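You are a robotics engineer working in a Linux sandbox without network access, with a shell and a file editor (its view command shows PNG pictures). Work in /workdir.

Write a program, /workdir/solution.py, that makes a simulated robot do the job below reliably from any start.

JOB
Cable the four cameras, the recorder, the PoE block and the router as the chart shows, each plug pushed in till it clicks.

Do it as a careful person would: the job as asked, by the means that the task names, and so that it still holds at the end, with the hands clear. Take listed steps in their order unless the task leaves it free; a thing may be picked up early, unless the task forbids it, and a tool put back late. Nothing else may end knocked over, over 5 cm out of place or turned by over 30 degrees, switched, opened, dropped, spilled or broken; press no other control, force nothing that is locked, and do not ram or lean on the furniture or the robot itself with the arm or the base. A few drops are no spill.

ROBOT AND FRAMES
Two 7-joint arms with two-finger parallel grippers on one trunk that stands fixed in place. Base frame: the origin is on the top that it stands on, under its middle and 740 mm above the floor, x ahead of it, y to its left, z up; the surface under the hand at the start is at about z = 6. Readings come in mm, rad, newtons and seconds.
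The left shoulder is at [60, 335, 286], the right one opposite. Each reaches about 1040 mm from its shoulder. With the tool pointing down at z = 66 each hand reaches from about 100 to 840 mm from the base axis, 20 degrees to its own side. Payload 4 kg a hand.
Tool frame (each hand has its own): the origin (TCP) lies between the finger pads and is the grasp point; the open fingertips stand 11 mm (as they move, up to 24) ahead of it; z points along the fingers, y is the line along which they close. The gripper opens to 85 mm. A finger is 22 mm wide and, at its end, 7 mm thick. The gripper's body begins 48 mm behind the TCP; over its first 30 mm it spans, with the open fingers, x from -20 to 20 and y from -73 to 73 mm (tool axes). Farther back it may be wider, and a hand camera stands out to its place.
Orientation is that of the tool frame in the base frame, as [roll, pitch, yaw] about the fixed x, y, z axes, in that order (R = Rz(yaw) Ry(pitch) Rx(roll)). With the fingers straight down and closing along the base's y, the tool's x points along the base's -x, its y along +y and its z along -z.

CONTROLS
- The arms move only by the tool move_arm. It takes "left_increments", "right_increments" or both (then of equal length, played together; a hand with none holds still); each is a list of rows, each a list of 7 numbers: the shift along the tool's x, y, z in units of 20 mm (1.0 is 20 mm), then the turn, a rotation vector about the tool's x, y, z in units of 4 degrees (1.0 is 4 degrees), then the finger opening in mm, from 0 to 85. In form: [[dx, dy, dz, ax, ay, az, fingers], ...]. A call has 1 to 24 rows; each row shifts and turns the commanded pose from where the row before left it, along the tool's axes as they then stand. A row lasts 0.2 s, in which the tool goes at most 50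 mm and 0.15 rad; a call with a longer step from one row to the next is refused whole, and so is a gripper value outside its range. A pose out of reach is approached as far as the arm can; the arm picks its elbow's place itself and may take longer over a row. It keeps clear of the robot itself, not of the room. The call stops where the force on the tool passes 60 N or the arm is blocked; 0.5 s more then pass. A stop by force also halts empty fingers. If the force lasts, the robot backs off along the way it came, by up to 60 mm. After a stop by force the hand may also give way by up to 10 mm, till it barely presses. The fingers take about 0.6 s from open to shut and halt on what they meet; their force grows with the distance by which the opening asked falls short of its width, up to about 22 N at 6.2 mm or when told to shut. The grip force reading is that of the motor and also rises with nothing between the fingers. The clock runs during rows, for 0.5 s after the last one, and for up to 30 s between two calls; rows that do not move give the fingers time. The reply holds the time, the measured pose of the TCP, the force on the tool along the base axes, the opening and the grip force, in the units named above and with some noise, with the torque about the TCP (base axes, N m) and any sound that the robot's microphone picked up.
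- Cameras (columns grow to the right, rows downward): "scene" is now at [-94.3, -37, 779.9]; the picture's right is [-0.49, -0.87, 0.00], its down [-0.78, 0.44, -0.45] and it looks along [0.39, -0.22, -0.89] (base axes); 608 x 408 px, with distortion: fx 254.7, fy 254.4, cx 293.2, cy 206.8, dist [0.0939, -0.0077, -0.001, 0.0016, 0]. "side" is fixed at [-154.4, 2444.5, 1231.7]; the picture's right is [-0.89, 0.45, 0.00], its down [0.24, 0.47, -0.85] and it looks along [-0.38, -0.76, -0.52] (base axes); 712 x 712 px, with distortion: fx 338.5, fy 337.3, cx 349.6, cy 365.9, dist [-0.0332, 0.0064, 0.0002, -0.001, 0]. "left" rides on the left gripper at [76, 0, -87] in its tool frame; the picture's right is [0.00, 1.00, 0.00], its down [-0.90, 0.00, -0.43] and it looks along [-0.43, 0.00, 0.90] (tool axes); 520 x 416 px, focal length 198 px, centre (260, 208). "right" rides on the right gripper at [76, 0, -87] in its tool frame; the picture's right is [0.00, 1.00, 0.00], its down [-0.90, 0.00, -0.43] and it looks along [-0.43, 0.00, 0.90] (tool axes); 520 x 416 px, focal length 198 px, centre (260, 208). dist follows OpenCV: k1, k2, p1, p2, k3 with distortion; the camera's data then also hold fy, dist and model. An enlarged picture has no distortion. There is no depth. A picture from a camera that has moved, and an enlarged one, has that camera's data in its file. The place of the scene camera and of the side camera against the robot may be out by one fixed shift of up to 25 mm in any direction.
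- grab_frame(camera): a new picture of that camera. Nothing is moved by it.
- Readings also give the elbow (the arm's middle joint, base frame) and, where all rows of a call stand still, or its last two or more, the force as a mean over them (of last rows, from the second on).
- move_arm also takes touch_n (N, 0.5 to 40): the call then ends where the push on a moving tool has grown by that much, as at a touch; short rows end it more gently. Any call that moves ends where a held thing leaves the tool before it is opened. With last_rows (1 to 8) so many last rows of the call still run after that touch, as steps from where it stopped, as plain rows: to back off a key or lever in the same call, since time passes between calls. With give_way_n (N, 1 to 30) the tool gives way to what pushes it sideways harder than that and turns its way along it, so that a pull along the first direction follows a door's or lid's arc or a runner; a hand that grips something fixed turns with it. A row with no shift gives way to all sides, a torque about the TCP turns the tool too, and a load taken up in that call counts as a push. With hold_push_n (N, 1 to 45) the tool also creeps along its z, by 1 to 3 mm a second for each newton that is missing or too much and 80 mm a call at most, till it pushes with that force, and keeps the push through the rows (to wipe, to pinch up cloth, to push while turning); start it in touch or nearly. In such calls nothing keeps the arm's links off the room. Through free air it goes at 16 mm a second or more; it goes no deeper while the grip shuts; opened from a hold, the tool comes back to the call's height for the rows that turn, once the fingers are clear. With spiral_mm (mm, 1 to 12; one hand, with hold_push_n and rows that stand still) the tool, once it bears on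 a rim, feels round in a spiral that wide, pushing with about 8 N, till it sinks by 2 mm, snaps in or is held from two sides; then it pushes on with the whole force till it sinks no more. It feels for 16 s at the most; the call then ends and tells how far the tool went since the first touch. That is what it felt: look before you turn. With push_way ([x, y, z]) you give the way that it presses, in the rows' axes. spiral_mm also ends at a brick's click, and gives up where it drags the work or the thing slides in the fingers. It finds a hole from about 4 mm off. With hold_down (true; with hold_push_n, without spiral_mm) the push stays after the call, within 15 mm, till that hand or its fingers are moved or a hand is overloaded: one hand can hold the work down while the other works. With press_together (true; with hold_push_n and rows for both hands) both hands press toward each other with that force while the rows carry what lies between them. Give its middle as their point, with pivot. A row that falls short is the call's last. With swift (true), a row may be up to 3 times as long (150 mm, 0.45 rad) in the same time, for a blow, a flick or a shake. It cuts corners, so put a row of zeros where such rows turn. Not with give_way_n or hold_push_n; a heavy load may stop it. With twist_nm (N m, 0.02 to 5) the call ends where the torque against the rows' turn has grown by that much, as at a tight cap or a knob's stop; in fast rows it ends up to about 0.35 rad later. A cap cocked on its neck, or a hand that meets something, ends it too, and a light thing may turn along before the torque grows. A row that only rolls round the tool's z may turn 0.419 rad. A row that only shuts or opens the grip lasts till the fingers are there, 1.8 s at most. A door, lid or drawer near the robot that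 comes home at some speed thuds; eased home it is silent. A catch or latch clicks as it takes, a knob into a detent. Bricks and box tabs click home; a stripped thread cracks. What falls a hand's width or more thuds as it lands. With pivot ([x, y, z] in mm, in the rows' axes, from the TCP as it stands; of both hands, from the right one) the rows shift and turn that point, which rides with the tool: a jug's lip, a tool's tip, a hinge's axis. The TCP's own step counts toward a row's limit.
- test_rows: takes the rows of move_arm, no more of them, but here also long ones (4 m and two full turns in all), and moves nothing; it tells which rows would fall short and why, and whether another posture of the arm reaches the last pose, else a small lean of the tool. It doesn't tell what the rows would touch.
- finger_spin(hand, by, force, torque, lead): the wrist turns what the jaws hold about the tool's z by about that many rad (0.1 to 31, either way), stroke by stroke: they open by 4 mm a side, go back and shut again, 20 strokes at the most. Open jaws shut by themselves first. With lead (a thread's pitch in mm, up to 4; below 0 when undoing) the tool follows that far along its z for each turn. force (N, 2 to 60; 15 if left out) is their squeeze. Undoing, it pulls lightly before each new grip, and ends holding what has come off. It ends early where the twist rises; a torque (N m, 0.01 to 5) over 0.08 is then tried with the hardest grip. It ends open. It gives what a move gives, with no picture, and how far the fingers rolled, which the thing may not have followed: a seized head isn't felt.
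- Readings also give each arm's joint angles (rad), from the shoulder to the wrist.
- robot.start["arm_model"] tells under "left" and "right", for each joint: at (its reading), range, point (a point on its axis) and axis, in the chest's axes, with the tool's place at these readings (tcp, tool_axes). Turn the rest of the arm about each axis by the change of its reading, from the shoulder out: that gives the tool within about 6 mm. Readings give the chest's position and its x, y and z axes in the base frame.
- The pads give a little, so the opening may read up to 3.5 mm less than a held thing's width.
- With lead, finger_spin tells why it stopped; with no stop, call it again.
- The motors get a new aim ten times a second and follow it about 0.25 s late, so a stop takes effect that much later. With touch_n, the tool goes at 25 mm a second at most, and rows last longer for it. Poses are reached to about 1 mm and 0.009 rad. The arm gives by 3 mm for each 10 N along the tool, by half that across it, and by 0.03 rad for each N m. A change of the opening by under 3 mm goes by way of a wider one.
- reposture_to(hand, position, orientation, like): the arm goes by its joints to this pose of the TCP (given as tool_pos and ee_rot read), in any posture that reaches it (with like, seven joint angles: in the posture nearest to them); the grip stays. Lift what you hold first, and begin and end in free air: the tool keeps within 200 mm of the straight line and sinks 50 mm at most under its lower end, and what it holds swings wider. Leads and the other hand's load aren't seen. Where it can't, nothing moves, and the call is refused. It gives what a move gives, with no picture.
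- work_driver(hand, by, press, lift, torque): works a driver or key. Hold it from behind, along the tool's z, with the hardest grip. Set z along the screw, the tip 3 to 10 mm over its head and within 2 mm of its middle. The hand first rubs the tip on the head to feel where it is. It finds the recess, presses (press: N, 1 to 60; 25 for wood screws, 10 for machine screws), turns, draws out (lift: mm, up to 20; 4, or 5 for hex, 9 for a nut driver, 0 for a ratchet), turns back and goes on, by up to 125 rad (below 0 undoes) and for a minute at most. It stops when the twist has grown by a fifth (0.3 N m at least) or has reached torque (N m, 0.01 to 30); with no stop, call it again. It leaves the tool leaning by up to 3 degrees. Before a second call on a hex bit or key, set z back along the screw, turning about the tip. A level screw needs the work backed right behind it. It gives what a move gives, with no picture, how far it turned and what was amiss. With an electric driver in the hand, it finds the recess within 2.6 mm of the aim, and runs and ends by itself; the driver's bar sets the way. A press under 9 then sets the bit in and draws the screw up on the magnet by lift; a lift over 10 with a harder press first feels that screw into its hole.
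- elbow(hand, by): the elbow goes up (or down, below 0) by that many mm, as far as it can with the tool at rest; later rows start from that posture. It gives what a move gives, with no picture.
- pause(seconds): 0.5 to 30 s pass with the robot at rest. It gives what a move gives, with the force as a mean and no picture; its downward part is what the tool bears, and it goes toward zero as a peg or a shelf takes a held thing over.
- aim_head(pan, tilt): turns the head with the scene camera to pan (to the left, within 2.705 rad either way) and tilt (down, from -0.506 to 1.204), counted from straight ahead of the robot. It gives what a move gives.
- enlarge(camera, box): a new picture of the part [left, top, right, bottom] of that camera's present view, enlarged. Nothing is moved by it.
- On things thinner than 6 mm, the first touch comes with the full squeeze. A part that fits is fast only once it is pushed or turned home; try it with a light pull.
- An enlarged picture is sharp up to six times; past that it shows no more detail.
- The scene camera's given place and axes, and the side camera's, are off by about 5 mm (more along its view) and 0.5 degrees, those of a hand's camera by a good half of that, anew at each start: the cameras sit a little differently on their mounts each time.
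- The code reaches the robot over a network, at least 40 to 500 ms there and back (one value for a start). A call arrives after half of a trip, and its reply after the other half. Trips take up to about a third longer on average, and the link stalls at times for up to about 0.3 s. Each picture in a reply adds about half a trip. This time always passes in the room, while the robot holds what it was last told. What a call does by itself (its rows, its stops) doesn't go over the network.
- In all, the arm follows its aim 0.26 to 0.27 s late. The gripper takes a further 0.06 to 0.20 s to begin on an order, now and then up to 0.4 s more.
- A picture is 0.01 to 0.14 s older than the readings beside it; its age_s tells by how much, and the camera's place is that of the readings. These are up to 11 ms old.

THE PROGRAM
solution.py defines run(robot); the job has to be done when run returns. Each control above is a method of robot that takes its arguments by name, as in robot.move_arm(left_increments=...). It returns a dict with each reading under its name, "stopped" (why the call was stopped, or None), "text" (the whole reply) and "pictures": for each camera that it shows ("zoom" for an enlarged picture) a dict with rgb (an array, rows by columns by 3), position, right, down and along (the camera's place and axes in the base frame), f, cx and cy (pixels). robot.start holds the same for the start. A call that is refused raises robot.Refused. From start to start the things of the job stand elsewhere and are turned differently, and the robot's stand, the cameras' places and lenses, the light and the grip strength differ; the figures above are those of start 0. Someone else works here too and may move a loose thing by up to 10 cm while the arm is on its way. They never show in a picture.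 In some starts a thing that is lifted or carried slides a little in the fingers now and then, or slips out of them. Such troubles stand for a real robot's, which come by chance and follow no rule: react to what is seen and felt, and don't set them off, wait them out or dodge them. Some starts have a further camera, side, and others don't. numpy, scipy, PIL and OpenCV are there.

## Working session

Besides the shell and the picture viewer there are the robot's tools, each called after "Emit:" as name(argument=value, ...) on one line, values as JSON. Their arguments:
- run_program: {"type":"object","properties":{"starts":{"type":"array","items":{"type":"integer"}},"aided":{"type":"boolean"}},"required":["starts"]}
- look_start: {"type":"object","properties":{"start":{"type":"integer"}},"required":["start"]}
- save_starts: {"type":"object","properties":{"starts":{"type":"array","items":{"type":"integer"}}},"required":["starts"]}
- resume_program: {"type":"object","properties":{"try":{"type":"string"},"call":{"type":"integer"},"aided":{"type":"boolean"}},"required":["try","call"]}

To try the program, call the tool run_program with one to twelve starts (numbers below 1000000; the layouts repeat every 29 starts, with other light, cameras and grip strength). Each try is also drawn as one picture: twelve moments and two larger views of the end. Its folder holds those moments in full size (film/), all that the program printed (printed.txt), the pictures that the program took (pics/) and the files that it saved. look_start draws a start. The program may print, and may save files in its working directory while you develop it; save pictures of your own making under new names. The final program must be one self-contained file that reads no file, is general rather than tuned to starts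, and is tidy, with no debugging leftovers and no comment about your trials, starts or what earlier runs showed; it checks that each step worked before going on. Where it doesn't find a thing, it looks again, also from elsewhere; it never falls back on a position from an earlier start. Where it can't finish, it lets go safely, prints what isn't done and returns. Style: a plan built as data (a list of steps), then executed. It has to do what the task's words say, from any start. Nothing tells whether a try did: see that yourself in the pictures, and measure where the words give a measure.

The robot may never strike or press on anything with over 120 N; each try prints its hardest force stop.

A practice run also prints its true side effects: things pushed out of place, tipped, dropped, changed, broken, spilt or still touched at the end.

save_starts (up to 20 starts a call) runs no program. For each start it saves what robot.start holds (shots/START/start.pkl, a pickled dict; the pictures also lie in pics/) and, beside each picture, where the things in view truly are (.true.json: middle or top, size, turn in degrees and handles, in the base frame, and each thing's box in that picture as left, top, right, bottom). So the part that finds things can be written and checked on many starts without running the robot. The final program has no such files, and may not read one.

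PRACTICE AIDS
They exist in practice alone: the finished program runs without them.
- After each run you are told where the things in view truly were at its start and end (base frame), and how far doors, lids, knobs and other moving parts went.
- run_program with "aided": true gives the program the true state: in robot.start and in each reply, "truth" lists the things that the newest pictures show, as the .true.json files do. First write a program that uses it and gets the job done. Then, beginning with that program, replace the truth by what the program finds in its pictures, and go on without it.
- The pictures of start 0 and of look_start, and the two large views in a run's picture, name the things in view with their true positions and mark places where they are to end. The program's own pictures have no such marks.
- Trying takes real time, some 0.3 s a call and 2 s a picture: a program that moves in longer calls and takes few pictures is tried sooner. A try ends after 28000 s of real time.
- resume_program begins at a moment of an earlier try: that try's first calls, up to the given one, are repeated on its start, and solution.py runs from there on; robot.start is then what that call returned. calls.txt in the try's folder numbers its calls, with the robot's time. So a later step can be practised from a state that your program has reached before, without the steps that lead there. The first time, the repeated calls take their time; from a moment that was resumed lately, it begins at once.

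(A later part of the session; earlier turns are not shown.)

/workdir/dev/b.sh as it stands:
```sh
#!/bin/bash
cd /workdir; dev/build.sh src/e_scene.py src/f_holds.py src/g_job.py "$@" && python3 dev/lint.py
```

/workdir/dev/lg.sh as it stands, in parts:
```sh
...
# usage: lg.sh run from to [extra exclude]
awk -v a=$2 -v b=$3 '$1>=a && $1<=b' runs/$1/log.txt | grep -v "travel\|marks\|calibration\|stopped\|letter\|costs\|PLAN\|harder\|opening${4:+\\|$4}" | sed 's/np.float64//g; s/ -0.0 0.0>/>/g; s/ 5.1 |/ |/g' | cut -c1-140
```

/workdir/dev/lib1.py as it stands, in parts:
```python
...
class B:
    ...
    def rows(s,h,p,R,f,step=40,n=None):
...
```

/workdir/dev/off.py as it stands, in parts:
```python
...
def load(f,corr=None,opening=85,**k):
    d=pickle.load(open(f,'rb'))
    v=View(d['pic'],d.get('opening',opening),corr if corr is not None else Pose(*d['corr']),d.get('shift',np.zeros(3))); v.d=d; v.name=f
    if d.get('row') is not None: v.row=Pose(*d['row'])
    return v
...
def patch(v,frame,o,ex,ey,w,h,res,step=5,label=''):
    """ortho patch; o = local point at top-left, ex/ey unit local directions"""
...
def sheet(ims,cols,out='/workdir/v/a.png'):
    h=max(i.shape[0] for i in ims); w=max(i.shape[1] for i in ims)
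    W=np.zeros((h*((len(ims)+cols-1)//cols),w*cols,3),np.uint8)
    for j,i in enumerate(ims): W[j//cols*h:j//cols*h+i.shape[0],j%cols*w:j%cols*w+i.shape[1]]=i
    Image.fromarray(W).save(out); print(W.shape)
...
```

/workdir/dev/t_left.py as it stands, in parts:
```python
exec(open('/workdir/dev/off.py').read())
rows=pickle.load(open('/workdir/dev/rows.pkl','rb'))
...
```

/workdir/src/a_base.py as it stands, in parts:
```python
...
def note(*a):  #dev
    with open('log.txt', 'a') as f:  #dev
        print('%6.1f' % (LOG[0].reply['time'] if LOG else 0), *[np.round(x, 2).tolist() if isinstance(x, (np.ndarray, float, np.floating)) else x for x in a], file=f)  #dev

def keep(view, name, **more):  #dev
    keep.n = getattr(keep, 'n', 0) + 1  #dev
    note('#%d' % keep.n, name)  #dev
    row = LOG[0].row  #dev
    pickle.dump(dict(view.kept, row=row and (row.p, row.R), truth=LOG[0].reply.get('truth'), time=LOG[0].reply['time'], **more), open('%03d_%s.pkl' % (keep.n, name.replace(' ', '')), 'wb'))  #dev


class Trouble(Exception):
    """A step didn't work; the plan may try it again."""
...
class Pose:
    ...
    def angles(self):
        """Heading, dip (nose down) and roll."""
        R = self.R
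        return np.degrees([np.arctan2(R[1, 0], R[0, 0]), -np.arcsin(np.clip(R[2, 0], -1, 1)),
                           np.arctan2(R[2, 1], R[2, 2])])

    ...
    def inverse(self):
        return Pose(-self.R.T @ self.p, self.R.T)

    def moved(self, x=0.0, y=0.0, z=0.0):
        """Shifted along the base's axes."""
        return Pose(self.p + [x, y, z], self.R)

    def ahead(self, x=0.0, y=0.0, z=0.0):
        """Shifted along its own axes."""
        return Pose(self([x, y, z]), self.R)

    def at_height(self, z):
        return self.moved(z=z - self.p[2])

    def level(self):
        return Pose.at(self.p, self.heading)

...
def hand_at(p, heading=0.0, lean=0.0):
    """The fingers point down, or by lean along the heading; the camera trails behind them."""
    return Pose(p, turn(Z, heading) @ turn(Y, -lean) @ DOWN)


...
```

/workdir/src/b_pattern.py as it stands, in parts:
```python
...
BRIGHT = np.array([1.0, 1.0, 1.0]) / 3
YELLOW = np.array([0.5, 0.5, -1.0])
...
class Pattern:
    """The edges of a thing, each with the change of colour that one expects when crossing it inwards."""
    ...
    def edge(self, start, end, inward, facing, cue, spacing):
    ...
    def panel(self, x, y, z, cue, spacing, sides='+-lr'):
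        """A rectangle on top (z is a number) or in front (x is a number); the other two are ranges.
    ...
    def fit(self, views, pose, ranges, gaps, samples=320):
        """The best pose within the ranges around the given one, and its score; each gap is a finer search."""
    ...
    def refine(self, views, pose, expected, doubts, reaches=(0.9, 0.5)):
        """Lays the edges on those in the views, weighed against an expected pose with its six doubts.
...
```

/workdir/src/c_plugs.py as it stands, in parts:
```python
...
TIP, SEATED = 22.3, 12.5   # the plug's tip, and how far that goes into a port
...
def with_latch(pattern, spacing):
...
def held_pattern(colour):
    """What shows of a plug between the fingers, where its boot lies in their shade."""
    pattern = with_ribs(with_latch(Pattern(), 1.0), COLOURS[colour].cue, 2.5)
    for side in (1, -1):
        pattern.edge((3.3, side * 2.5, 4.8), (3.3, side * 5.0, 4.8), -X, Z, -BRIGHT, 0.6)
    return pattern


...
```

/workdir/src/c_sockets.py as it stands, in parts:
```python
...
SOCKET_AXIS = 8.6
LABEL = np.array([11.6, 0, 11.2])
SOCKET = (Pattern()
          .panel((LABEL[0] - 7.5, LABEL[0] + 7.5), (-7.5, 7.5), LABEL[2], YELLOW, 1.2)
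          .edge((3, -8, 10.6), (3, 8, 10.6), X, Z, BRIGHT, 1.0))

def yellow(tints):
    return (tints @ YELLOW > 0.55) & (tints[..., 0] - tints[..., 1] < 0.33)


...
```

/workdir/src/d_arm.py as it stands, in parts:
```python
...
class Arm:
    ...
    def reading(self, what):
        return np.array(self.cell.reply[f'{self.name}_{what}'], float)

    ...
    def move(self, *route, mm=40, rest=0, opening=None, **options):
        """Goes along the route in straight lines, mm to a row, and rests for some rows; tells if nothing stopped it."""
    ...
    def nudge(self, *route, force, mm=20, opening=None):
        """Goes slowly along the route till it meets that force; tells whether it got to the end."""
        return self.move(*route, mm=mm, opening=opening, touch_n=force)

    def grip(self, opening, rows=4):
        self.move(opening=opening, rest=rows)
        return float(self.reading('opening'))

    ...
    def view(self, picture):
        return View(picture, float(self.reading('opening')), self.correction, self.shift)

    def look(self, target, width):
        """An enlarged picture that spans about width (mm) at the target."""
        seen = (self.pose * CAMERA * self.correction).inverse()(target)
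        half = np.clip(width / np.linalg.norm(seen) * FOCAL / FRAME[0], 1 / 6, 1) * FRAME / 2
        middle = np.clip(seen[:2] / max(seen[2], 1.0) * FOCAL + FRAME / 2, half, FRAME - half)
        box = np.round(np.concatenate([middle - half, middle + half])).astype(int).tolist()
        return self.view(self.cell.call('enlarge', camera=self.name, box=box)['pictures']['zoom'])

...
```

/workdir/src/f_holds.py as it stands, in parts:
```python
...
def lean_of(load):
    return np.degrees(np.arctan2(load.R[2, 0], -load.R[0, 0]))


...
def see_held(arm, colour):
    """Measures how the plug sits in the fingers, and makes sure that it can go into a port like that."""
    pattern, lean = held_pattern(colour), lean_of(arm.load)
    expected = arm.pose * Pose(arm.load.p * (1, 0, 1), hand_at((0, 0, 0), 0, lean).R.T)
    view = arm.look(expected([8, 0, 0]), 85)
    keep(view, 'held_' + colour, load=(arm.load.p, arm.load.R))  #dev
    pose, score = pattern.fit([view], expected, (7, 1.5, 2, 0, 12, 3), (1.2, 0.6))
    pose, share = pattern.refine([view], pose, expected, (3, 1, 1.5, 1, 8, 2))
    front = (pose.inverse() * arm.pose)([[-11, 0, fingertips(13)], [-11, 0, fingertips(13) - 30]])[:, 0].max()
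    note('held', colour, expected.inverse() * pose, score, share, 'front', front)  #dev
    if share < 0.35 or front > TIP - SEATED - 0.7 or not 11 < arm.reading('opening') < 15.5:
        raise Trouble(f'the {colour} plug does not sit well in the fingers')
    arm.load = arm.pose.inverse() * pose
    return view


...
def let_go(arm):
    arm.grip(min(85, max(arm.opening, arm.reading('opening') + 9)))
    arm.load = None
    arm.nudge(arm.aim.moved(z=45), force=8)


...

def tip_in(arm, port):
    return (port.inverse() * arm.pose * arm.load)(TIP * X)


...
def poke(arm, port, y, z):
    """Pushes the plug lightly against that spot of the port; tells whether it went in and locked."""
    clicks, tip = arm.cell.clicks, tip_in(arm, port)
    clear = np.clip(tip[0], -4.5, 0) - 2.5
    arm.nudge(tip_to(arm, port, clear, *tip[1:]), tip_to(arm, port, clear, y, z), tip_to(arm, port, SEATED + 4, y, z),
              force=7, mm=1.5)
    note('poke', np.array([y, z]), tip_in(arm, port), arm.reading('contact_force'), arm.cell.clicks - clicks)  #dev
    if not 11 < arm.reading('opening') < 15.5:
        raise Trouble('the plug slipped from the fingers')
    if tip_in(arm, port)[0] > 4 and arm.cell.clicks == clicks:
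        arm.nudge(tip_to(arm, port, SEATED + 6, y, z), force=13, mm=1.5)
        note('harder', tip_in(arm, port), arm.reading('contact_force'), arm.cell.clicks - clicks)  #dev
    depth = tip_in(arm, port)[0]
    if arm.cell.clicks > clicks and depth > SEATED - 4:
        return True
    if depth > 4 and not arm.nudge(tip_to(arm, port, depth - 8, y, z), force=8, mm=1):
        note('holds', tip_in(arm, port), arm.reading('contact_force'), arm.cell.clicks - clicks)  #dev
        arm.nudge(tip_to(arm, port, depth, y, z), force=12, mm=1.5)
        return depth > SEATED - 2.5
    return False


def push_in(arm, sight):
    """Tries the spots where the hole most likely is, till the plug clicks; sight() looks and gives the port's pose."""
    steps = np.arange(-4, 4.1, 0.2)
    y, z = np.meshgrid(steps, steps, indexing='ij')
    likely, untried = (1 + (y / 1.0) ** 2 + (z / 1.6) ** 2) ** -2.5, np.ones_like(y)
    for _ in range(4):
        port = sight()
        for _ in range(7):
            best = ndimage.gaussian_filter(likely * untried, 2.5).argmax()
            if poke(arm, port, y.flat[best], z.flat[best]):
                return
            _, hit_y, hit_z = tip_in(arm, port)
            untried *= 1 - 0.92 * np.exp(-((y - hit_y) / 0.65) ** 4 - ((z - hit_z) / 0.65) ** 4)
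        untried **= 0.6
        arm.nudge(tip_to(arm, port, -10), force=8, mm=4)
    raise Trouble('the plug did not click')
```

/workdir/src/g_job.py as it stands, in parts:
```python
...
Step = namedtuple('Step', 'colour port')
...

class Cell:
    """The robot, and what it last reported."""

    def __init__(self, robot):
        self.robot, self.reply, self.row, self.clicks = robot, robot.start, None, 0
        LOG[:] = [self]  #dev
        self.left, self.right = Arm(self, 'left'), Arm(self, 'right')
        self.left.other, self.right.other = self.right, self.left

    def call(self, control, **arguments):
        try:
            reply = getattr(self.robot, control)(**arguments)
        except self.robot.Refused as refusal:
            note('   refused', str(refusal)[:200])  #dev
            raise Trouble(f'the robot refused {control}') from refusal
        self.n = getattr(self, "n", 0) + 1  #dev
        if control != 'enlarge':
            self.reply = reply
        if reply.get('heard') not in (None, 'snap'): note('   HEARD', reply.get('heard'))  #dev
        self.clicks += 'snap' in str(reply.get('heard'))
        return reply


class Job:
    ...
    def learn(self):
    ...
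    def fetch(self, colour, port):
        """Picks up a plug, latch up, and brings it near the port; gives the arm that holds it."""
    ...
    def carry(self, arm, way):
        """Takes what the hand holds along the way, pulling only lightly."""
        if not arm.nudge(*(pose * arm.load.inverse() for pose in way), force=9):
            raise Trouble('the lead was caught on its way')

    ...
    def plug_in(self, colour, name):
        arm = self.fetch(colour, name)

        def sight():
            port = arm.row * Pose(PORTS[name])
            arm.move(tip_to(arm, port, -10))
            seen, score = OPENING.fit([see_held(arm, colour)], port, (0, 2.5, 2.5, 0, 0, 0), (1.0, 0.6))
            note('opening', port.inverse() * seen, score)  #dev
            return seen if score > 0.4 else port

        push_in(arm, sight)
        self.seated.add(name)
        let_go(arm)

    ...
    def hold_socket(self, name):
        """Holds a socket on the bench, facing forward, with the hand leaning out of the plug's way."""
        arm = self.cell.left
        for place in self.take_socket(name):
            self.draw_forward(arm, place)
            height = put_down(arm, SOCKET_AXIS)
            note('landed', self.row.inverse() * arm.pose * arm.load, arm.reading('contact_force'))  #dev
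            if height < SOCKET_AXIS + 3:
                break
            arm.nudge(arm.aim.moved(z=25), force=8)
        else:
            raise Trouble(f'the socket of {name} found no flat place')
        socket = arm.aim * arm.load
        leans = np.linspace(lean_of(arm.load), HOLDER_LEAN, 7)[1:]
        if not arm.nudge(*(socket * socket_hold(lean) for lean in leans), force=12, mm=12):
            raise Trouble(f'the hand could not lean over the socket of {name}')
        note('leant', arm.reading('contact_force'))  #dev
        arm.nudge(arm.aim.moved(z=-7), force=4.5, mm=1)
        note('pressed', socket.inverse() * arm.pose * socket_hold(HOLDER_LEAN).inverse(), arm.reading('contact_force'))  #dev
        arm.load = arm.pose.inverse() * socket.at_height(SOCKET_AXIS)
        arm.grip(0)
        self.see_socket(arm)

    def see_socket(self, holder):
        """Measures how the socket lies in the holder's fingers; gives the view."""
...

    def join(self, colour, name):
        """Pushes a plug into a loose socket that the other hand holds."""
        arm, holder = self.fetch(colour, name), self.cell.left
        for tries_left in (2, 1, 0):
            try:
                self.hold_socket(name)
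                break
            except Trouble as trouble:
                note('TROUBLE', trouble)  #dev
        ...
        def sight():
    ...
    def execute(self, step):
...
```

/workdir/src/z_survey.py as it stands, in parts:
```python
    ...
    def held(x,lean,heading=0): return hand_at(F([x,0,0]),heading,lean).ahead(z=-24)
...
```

View /workdir/v/a.png

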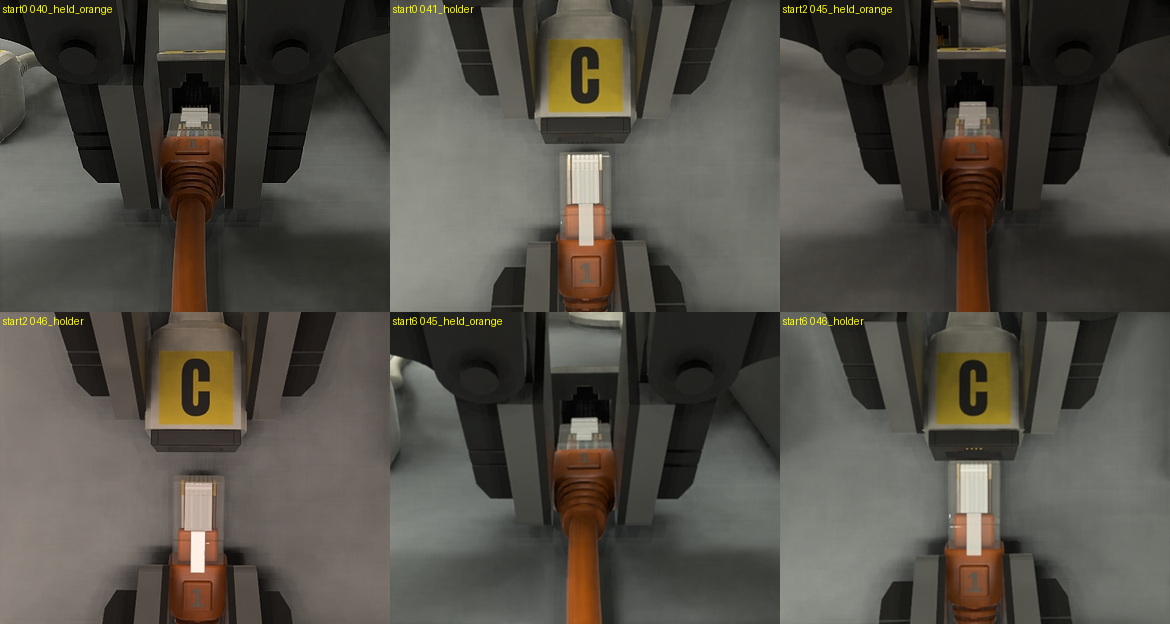

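```bash
cd /workdir; cat > dev/t_tri.py <<'E'
exec(open('/workdir/dev/off.py').read())
exec(open('/workdir/src/f_holds.py').read())
ims=[]
for s,a,b in [(0,40,41),(2,45,46),(6,45,46),(13,27,28),(13,39,40),(4,89,90)]:
    own=load(glob.glob(f'runs/019_start{s}/{a:03d}_held*')[0]); hv=load(f'runs/019_start{s}/{b:03d}_holder.pkl')
    col=own.name.split('_')[-1][:-4]; pat=held_pattern(col); L=Pose(*own.d['load']); lean=lean_of(L)
    exp=own.tool*Pose(L.p*(1,0,1),hand_at((0,0,0),0,lean).R.T)
    plug,sc=pat.fit([own],exp,(7,1.5,2,0,12,3),(1.2,.6)); plug,sh=pat.refine([own],plug,exp,(3,1,1.5,1,8,2))
    e=(hv.tool*Pose(*hv.d['load'])).level().at_height(SOCKET_AXIS)
    so,s2=SOCKET.fit([hv],e,(9,2,0,0,0,4),(1.5,.7)); so,_=SOCKET.refine([hv],so,so,(3,3,.01,.01,.01,2))
    latch=with_latch(Pattern(),1.0); seen,s3=latch.fit([hv],plug,(7,4,0,0,0,0),(1.2,.6)); seen,_=latch.refine([hv],seen,seen,(3,3,.01,.01,.01,.5))
    port=so.moved(*(plug(TIP*X)-seen(TIP*X)))
    print(s,'tip in socket',so.inverse()(seen(TIP*X)),'plug',plug,'shift',plug(TIP*X)-seen(TIP*X),'lean %.1f'%lean, 'cam',port.inverse()(own.camera.p))
    im=patch(own,port,(0,12,14),(0,-1,0),(0,0,-1),24,22,0.065,label=str(s)).astype(float)
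    ims.append(np.clip(255*(im/255)**0.6*1.3,0,255).astype(np.uint8))
sheet(ims,3)
E
python3 dev/t_tri.py
```

```text
0 tip in socket [-5.33  0.02 -0.67] plug <393.0 122.8 7.6 | 0.4 -0.8 0.2> shift [-2.42 -0.13 -0.04] lean 33.2 cam [-154.86   -4.32   48.6 ]
2 tip in socket [-8.32 -0.61  1.6 ] plug <389.1 123.1 8.2 | -0.7 -4.8 0.1> shift [-1.9  -0.19 -0.16] lean 32.9 cam [-161.79   -0.49   51.22]
6 tip in socket [-4.3   0.04  1.68] plug <343.4 22.3 8.8 | 0.4 -3.1 0.3> shift [-4.41  0.02 -0.24] lean 33.9 cam [-149.83   -1.1    49.11]
13 tip in socket [-5.88  0.28  0.38] plug <333.9 191.2 7.9 | -0.5 -2.5 -0.3> shift [-3.1  -0.06 -0.14] lean 32.0 cam [-153.25    2.13   53.04]
13 tip in socket [-4.73  0.65  0.95] plug <342.3 174.1 9.5 | -0.1 -0.2 0.1> shift [-2.53 -0.26 -0.01] lean 31.5 cam [-152.43   -0.31   55.45]
4 tip in socket [-4.87 -0.46 -0.27] plug <395.6 72.2 8.6 | -1.3 0.6 -0.8> shift [-2.52 -0.5   0.03] lean 23.9 cam [-139.77   -1.58   69.28]
(676, 1107, 3)
```

View /workdir/v/a.png

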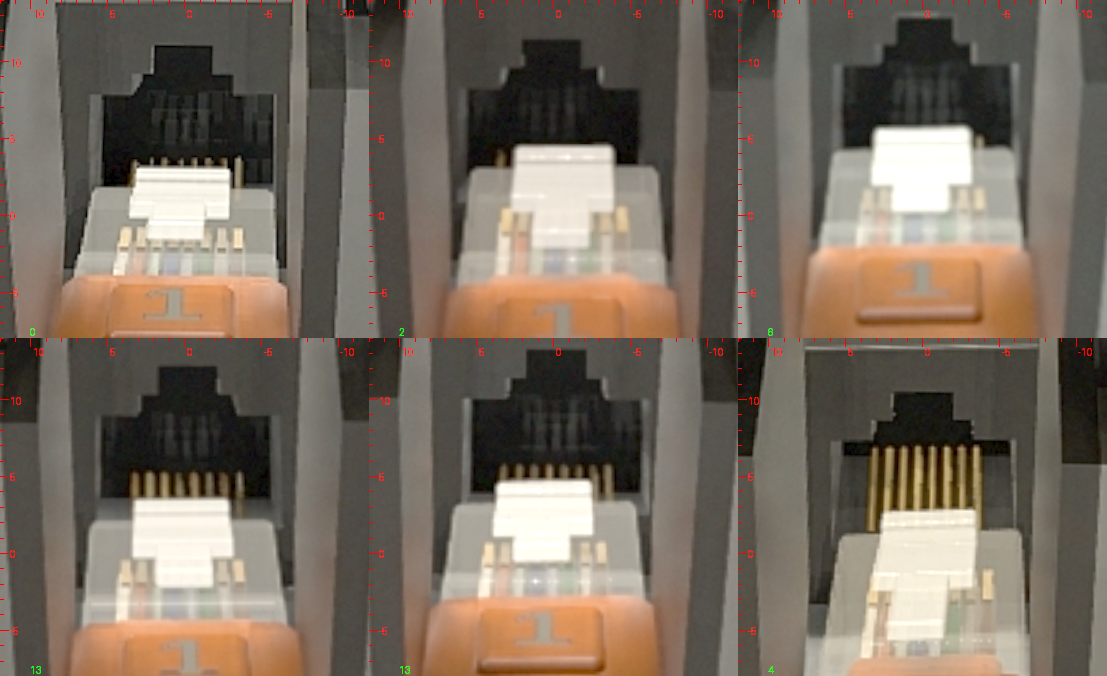

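```bash
cd /workdir
cat > dev/t_tri.py <<'E'
exec(open('/workdir/dev/off.py').read())
exec(open('/workdir/src/f_holds.py').read())
HELD=(Pattern().panel((LABEL[0]-7.5,LABEL[0]+7.5),(-7.5,7.5),LABEL[2],YELLOW,1.2).edge((3,-8,10.6),(3,8,10.6),X,Z,BRIGHT,1.0)
   .edge((0,-8,-7.8),(0,8,-7.8),X,Z,-BRIGHT,0.5))
NOTCH=Pattern().panel(0,(-1.9,1.9),(5.3,7.2),-BRIGHT,0.5,'+lr')
for s in (1,-1):
    NOTCH.edge((0,s*3.6,4.1),(0,s*5.5,4.1),-Z,-X,-BRIGHT,0.4)
ims=[]
for s,a,b in [(0,40,41),(2,45,46),(6,45,46),(13,27,28),(13,39,40),(4,89,90)]:
    own=load(glob.glob(f'runs/019_start{s}/{a:03d}_held*')[0]); hv=load(f'runs/019_start{s}/{b:03d}_holder.pkl')
    e=(hv.tool*Pose(*hv.d['load'])).level().at_height(SOCKET_AXIS)
    so,s2=HELD.fit([hv],e,(9,2,0,0,16,4),(1.5,.7)); 
    so2,sh=HELD.refine([hv],so,so,(3,3,5,.01,10,2))
    n,s3=NOTCH.fit([own],so2,(0,3,5,0,0,0),(.8,.5))
    print(s,so,'%.2f'%s2,so2,'%.2f'%sh,'notch',so2.inverse()*n,'%.2f'%s3, n.p[2])
    ims.append(patch(hv,so2,(30,14,10.6),(0,-1,0),(-1,0,0),28,42,0.1,label=str(s)))
sheet(ims,6)
E
python3 dev/t_tri.py
```

```text
0 <421.2 123.1 9.9 | -0.2 10.5 -0.0> 0.77 <421.1 123.1 11.7 | 0.0 10.8 0.0> 1.00 notch <-0.0 -0.2 0.3 | 0.0 0.0 0.0> 0.77 12.023344957625707
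2 <419.8 123.7 9.8 | -0.6 9.9 -0.0> 0.77 <419.9 123.6 12.0 | -0.2 9.4 0.1> 1.00 notch <0.0 -0.1 0.4 | 0.0 -0.0 -0.0> 0.76 12.385882574896176
6 <371.9 22.5 10.3 | 0.1 14.4 0.0> 0.82 <371.9 22.4 12.6 | 0.3 14.0 0.1> 0.99 notch <0.0 -0.1 0.7 | 0.0 0.0 0.0> 0.77 13.244033203440363
13 <363.5 190.8 9.7 | -0.2 9.5 0.0> 0.77 <363.5 190.8 11.6 | -0.4 9.9 -0.0> 1.00 notch <0.0 -0.2 1.2 | 0.0 -0.0 0.0> 0.77 12.71544756648929
13 <369.3 173.7 10.5 | 0.0 15.3 0.0> 0.79 <369.3 173.7 14.6 | -0.0 16.2 0.0> 0.90 notch <0.0 -0.4 -0.2 | 0.0 0.0 0.0> 0.77 14.354830438247404
4 <422.7 72.9 10.6 | -0.5 16.0 -0.1> 0.69 <422.4 72.8 16.6 | -0.3 16.3 -0.0> 0.65 notch <0.0 -0.7 -4.6 | -0.0 -0.0 -0.0> 0.77 12.21625371087639
(420, 1680, 3)
```

View /workdir/v/a.png

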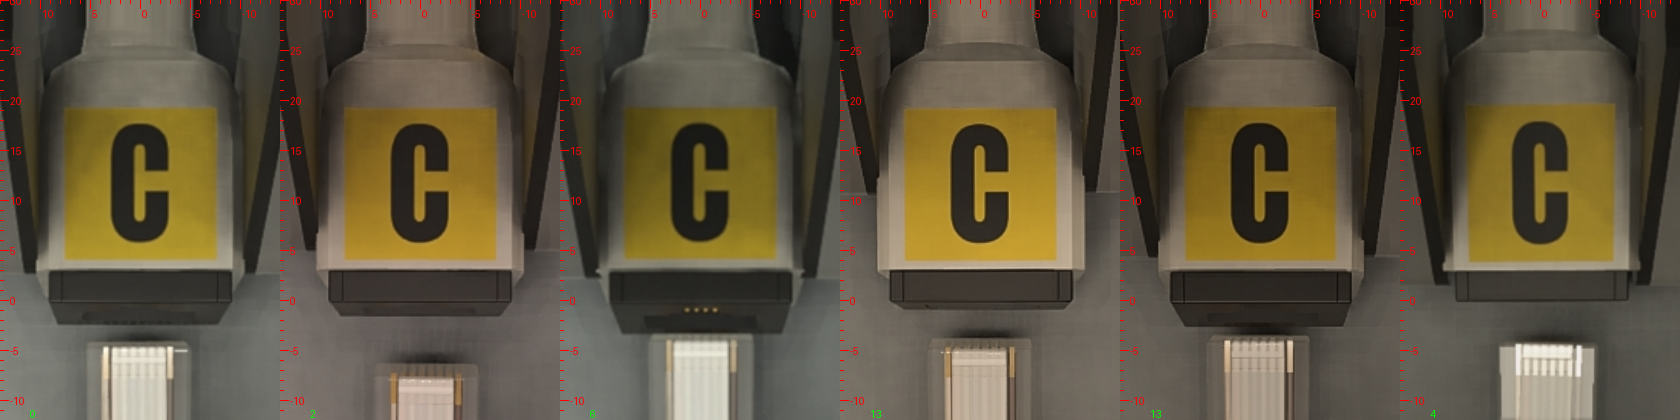

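```bash
cd /workdir; cat src/z_exp.py; cat dev/build.sh; sed -n 112,137p runs/019_start0/calls.txt | tr '\n' ';'; for s in 0 2 4 6 9 13; do grep -m1 leant runs/019_start$s/log.txt; done
```

```text
def run(robot):
    job=Job(robot); job.learn(); c=job.cell; L,R=c.left,c.right; row=job.row
    R.travel(R.pose.at_height(200), hand_at(row([-20, -250, 240]), 0, 30)); keep(R.look(row([240, -250, 200]), 600), 'chart')
    view,sockets=job.find_socket('camera C'); socket=sockets['C']
    def hold(lean): return hand_at((12,0,14-SOCKET_AXIS),0,lean).ahead(z=6.5-fingertips(21))
    goal=row*Pose((6,84,SOCKET_AXIS))
    for lean in (10,20,0):
        route=[p*hold(lean) for p in (socket.moved(z=45),socket,socket.moved(z=35),goal.moved(z=30),goal)]+[goal*hold(-28)]
        ok=L.can(route); note('can',lean,ok)
        if ok: break
    L.travel(route[0].at_height(150),route[0],then=route[1:],opening=34)
    views=[view,L.look(socket(LABEL),90)]
    socket,score=SOCKET.fit(views,socket,(6,4,8,15,15,10),(1.5,0.8)); note('near',row.inverse()*socket,score)
    socket=socket.level().at_height(max(socket.p[2],SOCKET_AXIS))
    w=job.grasp(L,socket*hold(lean),32)
    L.nudge(*route[2:4],force=10)
    keep(L.look(goal.p,220),'over')
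    L.nudge(route[4].moved(z=-1),force=3,mm=3); note('down',route[4].inverse()*L.pose,L.reading('contact_force'))
    R.travel(R.pose.at_height(250),hand_at(row([15,-45,110]),90,40),opening=85)
    def shot(n):
        keep(R.look(goal([15,0,5]),90),'side_'+n,hand=(L.pose.p,L.pose.R)); keep(L.look(goal([10,0,5]),90),'own_'+n)
        note(n,goal.inverse()*L.pose,L.reading('contact_force'),L.reading('ft_torque'),L.reading('opening'),L.reading('grasp_force'))
    shot('down')
    L.grip(w-1.2,4); shot('loose')
    base=L.aim*hold(lean).inverse()
    for a in (-10,-25,-36,-26):
        l0=job.lean_of((base.inverse()*L.aim).inverse())
        ok=L.nudge(*[base*hold(x) for x in np.linspace(l0,a,6)[1:]],force=12,mm=12); note('turn',l0,a,ok); shot('a%d'%a)
    L.nudge(L.aim.moved(z=-2.5),force=3,mm=1); shot('pressed')
    L.grip(0,4); L.move(L.aim.moved(z=14)); shot('lifted')
#!/bin/bash
# usage: build.sh [main parts...]
cd /workdir; cat src/a_base.py src/b_pattern.py src/c_things.py src/c_plugs.py src/c_sockets.py src/d_arm.py "$@" > solution.py; python3 -m py_compile solution.py
112 271.2 s move_arm;113 273.4 s move_arm;114 275.3 s move_arm;115 275.5 s enlarge;116 284.1 s move_arm;117 287.9 s move_arm;118 288.2 s enlarge;119 290.7 s move_arm;120 290.9 s enlarge;121 293.4 s move_arm;122 295.5 s move_arm;123 297.5 s move_arm;124 299.7 s move_arm;125 304.7 s move_arm;126 306.2 s move_arm;127 308.2 s move_arm;128 312.6 s move_arm;129 314.5 s move_arm;130 316.3 s move_arm;131 316.6 s enlarge;132 325.1 s move_arm;133 326.1 s move_arm;134 326.4 s enlarge;135 327.1 s enlarge;136 331.6 s move_arm;137 335.5 s move_arm; 312.6 leant [1.0, 0.0, 1.9]
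 338.0 leant [1.2, -1.2, 0.4]
 739.6 leant [1.3, 0.1, 0.3]
 250.9 leant [1.1, -0.5, 1.6]
 442.5 leant [1.6, -0.1, 0.2]
 218.0 leant [2.5, -0.6, -0.2]
```

```bash
cd /workdir; cat > dev/t_ray.py <<'E'
exec(open('/workdir/dev/off.py').read())
exec(open('/workdir/src/f_holds.py').read())
out={}
for f in sorted(glob.glob('runs/019_*/*behind*.pkl')):
    n=int(os.path.basename(f)[:3]); g=glob.glob(os.path.dirname(f)+'/%03d_held*'%(n+1))
    if not g: continue
    own=load(g[0]); col=own.name.split('_')[-1][:-4]; pat=held_pattern(col); L=Pose(*own.d['load']); lean=lean_of(L)
    exp=own.tool*Pose(L.p*(1,0,1),hand_at((0,0,0),0,lean).R.T)
    plug,sc=pat.fit([own],exp,(7,1.5,2,0,12,3),(1.2,.6)); plug,sh=pat.refine([own],plug,exp,(3,1,1.5,1,8,2))
    m=pat.points.mean(0); ray=exp.R.T@(exp(m)-own.camera.p); ray/=np.linalg.norm(ray); d=exp.inverse()(plug(m))-m
    out.setdefault(round(lean/9)*9,[]).append([d@ray,d@np.cross(ray,Y),d[0],d[2],(exp.inverse()*plug).angles[1],sh])
for k,v in out.items(): v=np.array(v); print(k,len(v),'along,perp,x,z,dip,share','median',np.median(v,0),'sd',v.std(0),'min share',np.sort(v[:,-1])[:4])
E
python3 dev/t_ray.py; grep -h -B1 "^ *[0-9.]* \(poke\|harder\).* 1$" runs/019*/log.txt | grep poke | sed 's/np.float64//g' | awk '{print $3,$4,$5,$6,$7}' | tr '\n' ' ' | sed 's/\] \[/|/g' | cut -c1-1800
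```

```text
0 46 along,perp,x,z,dip,share median [-0.54 -0.1  -0.4   0.38  0.81  0.91] sd [0.72 0.82 0.83 0.71 3.09 0.12] min share [0.28 0.65 0.69 0.78]
27 37 along,perp,x,z,dip,share median [-2.4  -0.17 -2.29  0.91  3.48  0.69] sd [1.03 0.6  0.89 0.8  3.5  0.14] min share [0.35 0.38 0.38 0.44]
-9 7 along,perp,x,z,dip,share median [-0.21  0.05  0.    0.24 -1.03  0.9 ] sd [0.57 0.22 0.27 0.55 2.1  0.09] min share [0.71 0.74 0.82 0.9 ]
[0.0, 0.0|12.35, 0.33, -1.15|0.2, 0.4|12.74, 0.13, -1.41|0.0, 0.0|11.52, -0.19, 0.34|-0.2, -1.0|12.51, -0.65, -0.74|0.0, -0.4|10.77, 0.06, 0.76|0.0, 0.4|10.47, -0.91, 0.89|0.4, -0.2|11.57, 0.31, -0.37|0.0, 0.0|11.41, -0.15, -0.47|0.0, 0.0|11.15, -0.07, -0.18|0.0, 0.0|12.06, -0.02, -0.65|0.0, 0.0|11.73, 0.35, -0.4|-0.8, -0.2|12.14, 0.0, -0.6|0.0, 0.0|11.7, -0.18, -0.75|0.0, 0.2|11.6, 0.0, 0.18|0.0, 0.0|11.4, 0.04, -0.42|0.0, 0.0|11.95, -0.07, -0.25|0.2, -0.8|12.54, -0.11, -0.61|0.0, 0.0|12.05, 0.12, -0.55|0.2, 0.2|12.21, -0.4, -0.63|0.0, 0.0|10.7, -0.03, 0.25|0.0, 0.0|11.67, 0.47, 0.06|0.0, 0.0|12.18, 0.6, -1.05|0.0, 0.0|12.87, -0.16, -1.47|0.0, -0.6|12.42, -0.31, -0.68|0.0, 0.0|12.25, 0.31, -0.97|0.0, 0.0|12.23, -0.18, -0.38|0.0, 0.0|12.11, -0.04, -0.35|0.0, 0.0|13.11, -0.39, -0.49|0.0, -1.2|12.44, -0.01, -0.81|0.0, 0.0|12.03, -0.1, -0.11|0.0, 0.0|12.76, -0.13, -1.07|0.0, 0.0|11.99, 0.14, -0.82|-0.2, -1.0|12.72, 0.13, -1.42|0.0, 0.0|11.72, 0.2, 0.84|0.0, 0.0|11.71, 0.34, 0.2|0.0, 0.0|11.22, 0.23, 0.03|0.0, 0.0|12.26, -0.0, -0.14|0.0, 0.0|11.3, 0.01, 0.02|0.2, 0.0|11.2, 0.32, 0.26|0.0, 0.0|11.96, -0.02, -0.48|0.2, -0.4|12.14, 0.17, -0.64|0.0, 0.0|11.75, -0.07, 0.19|-0.6, -1.2|11.5, -0.26, -1.91|0.0, 0.0|11.74, -0.02, -0.29|0.0, 1.2|12.17, 0.02, 0.42|0.0, 0.0|11.49, -0.21, -0.25|0.0, 0.0|11.92, 0.03, -0.6] 
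```

```bash
cd /workdir; python3 - <<'E'
import re
p='src/f_holds.py'; s=open(p).read()
s=s.replace("""    pose, share = pattern.refine([view], pose, expected, (3, 1, 1.5, 1, 8, 2))
""","""    pose, share = pattern.refine([view], pose, expected, (3, 1, 1.5, 1, 8, 2))
    ray = expected(8 * X) - view.camera.p
    pose = pose.moved(*0.75 * ray * (ray @ (expected(8 * X) - pose(8 * X))) / (ray @ ray))   # one view hardly tells distance
""")
s=s.replace("if share < 0.35 or front","if share < 0.25 or front")
a=s.index("def tip_in(")
s=s[:a]+'''class Port:
    """An opening for a plug; that of a held socket goes with the hand that holds it."""

    def __init__(self, pose, holder=None):
        self.holder, self.place = holder, holder.pose.inverse() * pose if holder else pose

    @property
    def pose(self):
        return self.holder.pose * self.place if self.holder else self.place


def tip_in(arm, port):
    return (port.pose.inverse() * arm.pose * arm.load)(TIP * X)


def tip_to(arm, port, depth, y=0.0, z=0.0):
    return port.pose.ahead(depth - TIP, y, z) * arm.load.inverse()


def poke(arm, port, y, z):
    """Pushes the plug lightly against that spot of the port; tells whether it went in and locked."""
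    clicks, tip = arm.cell.clicks, tip_in(arm, port)
    clear = np.clip(tip[0], -4.5, 0) - 2.5
    way = [tip_to(arm, port, clear, *tip[1:]), tip_to(arm, port, clear, y, z)]
    if port.holder:   # a stop by force would make the holder give way, so the arms' own give limits this push
        arm.move(*way, tip_to(arm, port, 4, y, z), mm=2.5, rest=3)
        note('probe', np.array([y, z]), tip_in(arm, port), arm.reading('contact_force'), port.holder.reading('contact_force'))  #dev
        way = []
    if way or port.pose.R[:, 0] @ arm.reading('contact_force') > -4.5:
        arm.nudge(*way, tip_to(arm, port, SEATED + 4, y, z), force=7, mm=1.5)
        note('poke', np.array([y, z]), tip_in(arm, port), arm.reading('contact_force'), arm.cell.clicks - clicks)  #dev
'''+s[s.index("    if not 11 < arm.reading('opening') < 15.5:\n        raise Trouble('the plug slipped"):]
s=s.replace("sight() looks and gives the port's pose.","sight() looks and gives the port.")
open(p,'w').write(s)
p='src/c_sockets.py'; s=open(p).read()
s=s.replace("""

def yellow(""","""NOTCH = (Pattern()   # the top of its opening, with the slot for the latch
         .panel(0, (-1.9, 1.9), (5.3, 7.2), -BRIGHT, 0.5, '+lr')
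         .edge((0, 3.6, 4.1), (0, 5.5, 4.1), -Z, -X, -BRIGHT, 0.4)
         .edge((0, -3.6, 4.1), (0, -5.5, 4.1), -Z, -X, -BRIGHT, 0.4))


def yellow(""",1)
open(p,'w').write(s)
p='src/g_job.py'; s=open(p).read()
s=s.replace("""            arm.move(tip_to(arm, port, -10))
""","""            arm.move(tip_to(arm, Port(port), -10))
""").replace("return seen if score > 0.4 else port","return Port(seen if score > 0.4 else port)")
a=s.index("        def sight():\n            arm.move(tip_to(arm, holder.pose"); b=s.index("        self.seated.add(name)\n        let_go(holder)")
s=s[:a]+"        push_in(arm, lambda: self.sight_socket(arm, holder, colour))\n"+s[b:]
s=s.replace('''    def join(self, colour, name):''','''    def sight_socket(self, arm, holder, colour):
        """The socket's port by the plug hand's readings: the holder sees how far it is, the plug hand how high."""
        arm.move(tip_to(arm, Port(holder.pose * holder.load), -9))
        behind, above = see_held(arm, colour), self.see_socket(holder)
        plug, latch = arm.pose * arm.load, with_latch(Pattern(), 1.0)
        seen, score = latch.fit([above], plug, (6, 4, 0, 0, 0, 0), (1.2, 0.6))
        seen, share = latch.refine([above], seen, seen, (3, 3, 0.01, 0.01, 0.01, 0.5))
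        note('plug from holder', plug.inverse() * seen, score, share)  #dev
        port = (holder.pose * holder.load).moved(*(plug(TIP * X) - seen(TIP * X)) * (score > 0.3))
        seen, score = NOTCH.fit([behind], port.moved(z=2), (0, 2, 5, 0, 0, 0), (0.8, 0.5))
        note('notch', port.inverse() * seen, score)  #dev
        return Port(seen if score > 0.45 else port, holder)

    def join(self, colour, name):''')
open(p,'w').write(s)
E
cat > src/z_exp.py <<'E'

import glob
def restore(job, folder):
    c=job.cell; t=c.reply['time']; held={}
    for f in sorted(glob.glob(folder+'/*.pkl')):
        d=pickle.load(open(f,'rb'))
        if 'chart' in f: c.row=Pose(*d['row'])
        if f.endswith('006_right_cal.pkl'): c.left.row=Pose(*d['row'])
        if int(f.split('/')[-1][:3])>11:
            arm=c.left if ('socket' in f or 'holder' in f) else None
            if arm is not None and not held.get('l'): arm.correction,arm.shift=Pose(*d['corr']),d['shift']; held['l']=1
        if 'chart' in f: c.right.correction,c.right.shift=Pose(*d['corr']),d['shift']
    c.right.row=c.row

def run(robot):
    job=Job(robot); c=job.cell; L,R=c.left,c.right
    s={312:(0,39,40),250:(6,44,45),218:(13,26,27)}[int(c.reply['time']+0.3)]; folder='/workdir/runs/019_start%d'%s[0]
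    restore(job,folder)
    L.load=Pose(*pickle.load(open(glob.glob(folder+'/%03d_holder.pkl'%s[1])[0],'rb'))['load']); R.load=Pose(*pickle.load(open(glob.glob(folder+'/%03d_held*.pkl'%s[2])[0],'rb'))['load'])
    L.opening,R.opening=17.5,0
    socket=(L.pose*L.load).level().at_height(SOCKET_AXIS)
    job.carry(R,[socket.ahead(-TIP-45,0,30),socket.ahead(-TIP-12)])
    z0=L.pose.p[2]
    def show(n):
        v=R.look(socket.p,85); keep(v,n); seen,sc=NOTCH.fit([v],socket.moved(z=2),(0,2,5,0,0,0),(.8,.5))
        note(n,'hole',socket.inverse()(seen.p),sc,'dz',L.pose.p[2]-z0,L.reading('contact_force'),L.reading('opening'),L.reading('grasp_force'))
    show('start')
    for k in range(4):
        L.move(L.aim.moved(z=-1.5),mm=0.75,rest=3); show('down%d'%k)
    L.move(L.aim.moved(z=-(L.reading('contact_force')[2]-4)*-0.25),mm=0.75,rest=3); show('eased')
    L.grip(0); show('gripped')
    L.load=L.pose.inverse()*socket
    try: push_in(R,lambda: job.sight_socket(R,L,'orange')); note('IN')
    except Trouble as t: note('TROUBLE',t)
    keep(L.look(socket.p,85),'end')
E
dev/b.sh src/z_exp.py; for s in 6 13; do ls runs/019_start$s | grep -m2 "holder"; t=$(grep -m1 leant runs/019_start$s/log.txt | awk '{print $1}'); grep " $t s" runs/019_start$s/calls.txt; done
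```

```text
undefined set()
unused defs set()
unknown self/arm attrs set()
unused globals set()
032_holder.pkl
044_holder.pkl
111 250.9 s move_arm
026_holder.pkl
028_holder.pkl
93 218.0 s move_arm
```

```bash
cd /workdir; sed -i 's/250:(6,44,45)/251:(6,32,33),250:(6,32,33)/' src/z_exp.py; ls runs/019_start6 | sed -n 32,34p; dev/b.sh src/z_exp.py >/dev/null
```

```text
032_holder.pkl
033_held_orange.pkl
034_survey.pkl
```

Emit:
resume_program(try="019_start13", call=93)

```text
start 13: the program crashed; ended at 213 s after 0 calls; force stops 0; side effects: rig cam c socket is still touched; rig orange plug a is still touched; picture: runs/020_start13/film.png
truly, at the start (base frame, mm): white patch lead middle [121.0, 55.0, 3.0]; first white patch plug middle [210.0, 114.0, 5.0], turned -82.0 degrees; second white patch plug middle [223.0, 23.0, 5.0], turned -82.0 degrees; red patch lead middle [208.0, -147.0, 3.0]; first red patch plug middle [304.0, -100.0, 5.0], turned -90.0 degrees; second red patch plug middle [304.0, -192.0, 5.0], turned -90.0 degrees; orange patch lead middle [146.0, 220.0, 3.0]; first orange patch plug middle [250.0, 242.0, 5.0], turned -104.0 degrees; second orange patch plug middle [228.0, 152.0, 5.0], turned -104.0 degrees; black patch lead middle [213.0, -331.0, 3.0]; first black patch plug middle [319.0, -343.0, 5.0], turned -123.0 degrees; second black patch plug middle [270.0, -421.0, 5.0], turned -122.0 degrees; purple patch lead middle [209.0, -99.0, 6.0]; first purple patch plug middle [303.0, -51.0, 5.0], turned -89.0 degrees; second purple patch plug middle [305.0, -143.0, 5.0], turned -88.0 degrees; pink patch lead middle [140.0, -200.0, 5.0]
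truly, at the end (base frame, mm): white patch lead middle [120.0, 54.0, 3.0]; first white patch plug middle [210.0, 114.0, 5.0], turned -82.0 degrees; second white patch plug middle [220.0, 19.0, 5.0], turned -83.0 degrees; red patch lead middle [208.0, -147.0, 3.0]; first red patch plug middle [304.0, -100.0, 5.0], turned -90.0 degrees; second red patch plug middle [304.0, -192.0, 5.0], turned -90.0 degrees; orange patch lead middle [133.0, 35.0, 52.0]; first orange patch plug middle [215.0, 74.0, 73.0], turned -90.0 degrees; second orange patch plug middle [235.0, 36.0, 9.0], turned -76.0 degrees; purple patch lead middle [209.0, -99.0, 6.0]; first purple patch plug middle [303.0, -51.0, 5.0], turned -89.0 degrees; second purple patch plug middle [305.0, -143.0, 5.0], turned -88.0 degrees; pink patch lead middle [140.0, -200.0, 5.0]; first pink patch plug middle [227.0, -137.0, 5.0], turned -79.0 degrees; second bench bullet lead socket middle [382.0, 184.0, 26.0], turned -90.0 degrees; first orange patch plug latch middle [229.0, 74.0, 74.0], turned to -0.0 degrees (shut 0.0, open 8.0)
truly, parts that move: first orange patch plug latch turns from 0 (shut) to 8 (open) degrees: -0 at the start, -0 to -0 on the way, -0 at the end
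Traceback (most recent call last):
  File "solution.py", line 1637, in run
    s={312:(0,39,40),251:(6,32,33),250:(6,32,33),218:(13,26,27)}[int(c.reply['time']+0.3)]; folder='/workdir/runs/019_start%d'%s[0]
      ~~~~~~~~~~~~~~~~~~~~~~~~~~~~~~~~~~~~~~~~~~~~~~~~~~~~~~~~~~^^^^^^^^^^^^^^^^^^^^^^^^^^
KeyError: 213
```

```bash
cd /workdir
python3 - <<'E'
p='/workdir/src/g_job.py'; s=open(p).read()
s=s.replace("""        arm.nudge(arm.aim.moved(z=-7), force=4.5, mm=1)
""","""        if EXP: return socket  #dev
        arm.nudge(arm.aim.moved(z=-7), force=4.5, mm=1)
""")
s=s.replace("class Cell:","EXP = False  #dev\nclass Cell:")
open(p,'w').write(s)
E
cat > src/z_exp.py <<'E'

EXP=True
def run(robot):
    job=Job(robot); c=job.cell; L,R=c.left,c.right
    job.learn(); job.last_seen['orange']=140
    job.execute(Step('orange','recorder PoE 3'))
    arm=job.fetch('orange','camera C')
    socket=job.hold_socket('camera C').at_height(SOCKET_AXIS)
    L.load=L.pose.inverse()*socket; job.see_socket(L); socket=L.pose*L.load
    job.carry(R,[socket.ahead(-TIP-45,0,30),socket.ahead(-TIP-12)])
    z0=L.pose.p[2]
    def show(n):
        v=R.look(socket.p,85); keep(v,n); seen,sc=NOTCH.fit([v],socket.moved(z=2),(0,2,5,0,0,0),(.8,.5))
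        note(n,'hole',socket.inverse()(seen.p),sc,'dz',L.pose.p[2]-z0,L.reading('contact_force'),L.reading('opening'),L.reading('grasp_force'))
    show('start')
    for k in range(5):
        L.move(L.aim.moved(z=-1.5),mm=0.75,rest=3); show('down%d'%k)
        if L.reading('contact_force')[2]>15: break
    L.move(L.aim.moved(z=(L.reading('contact_force')[2]-4)*0.25),mm=0.75,rest=3); show('eased')
    L.grip(0); show('gripped')
    L.load=L.pose.inverse()*socket
    try: push_in(R,lambda: job.sight_socket(R,L,'orange')); note('IN')
    except Trouble as t: note('TROUBLE',t)
    keep(L.look(socket.p,85),'end')
E
dev/b.sh src/z_exp.py >/dev/null
```

```text
(no output)
```

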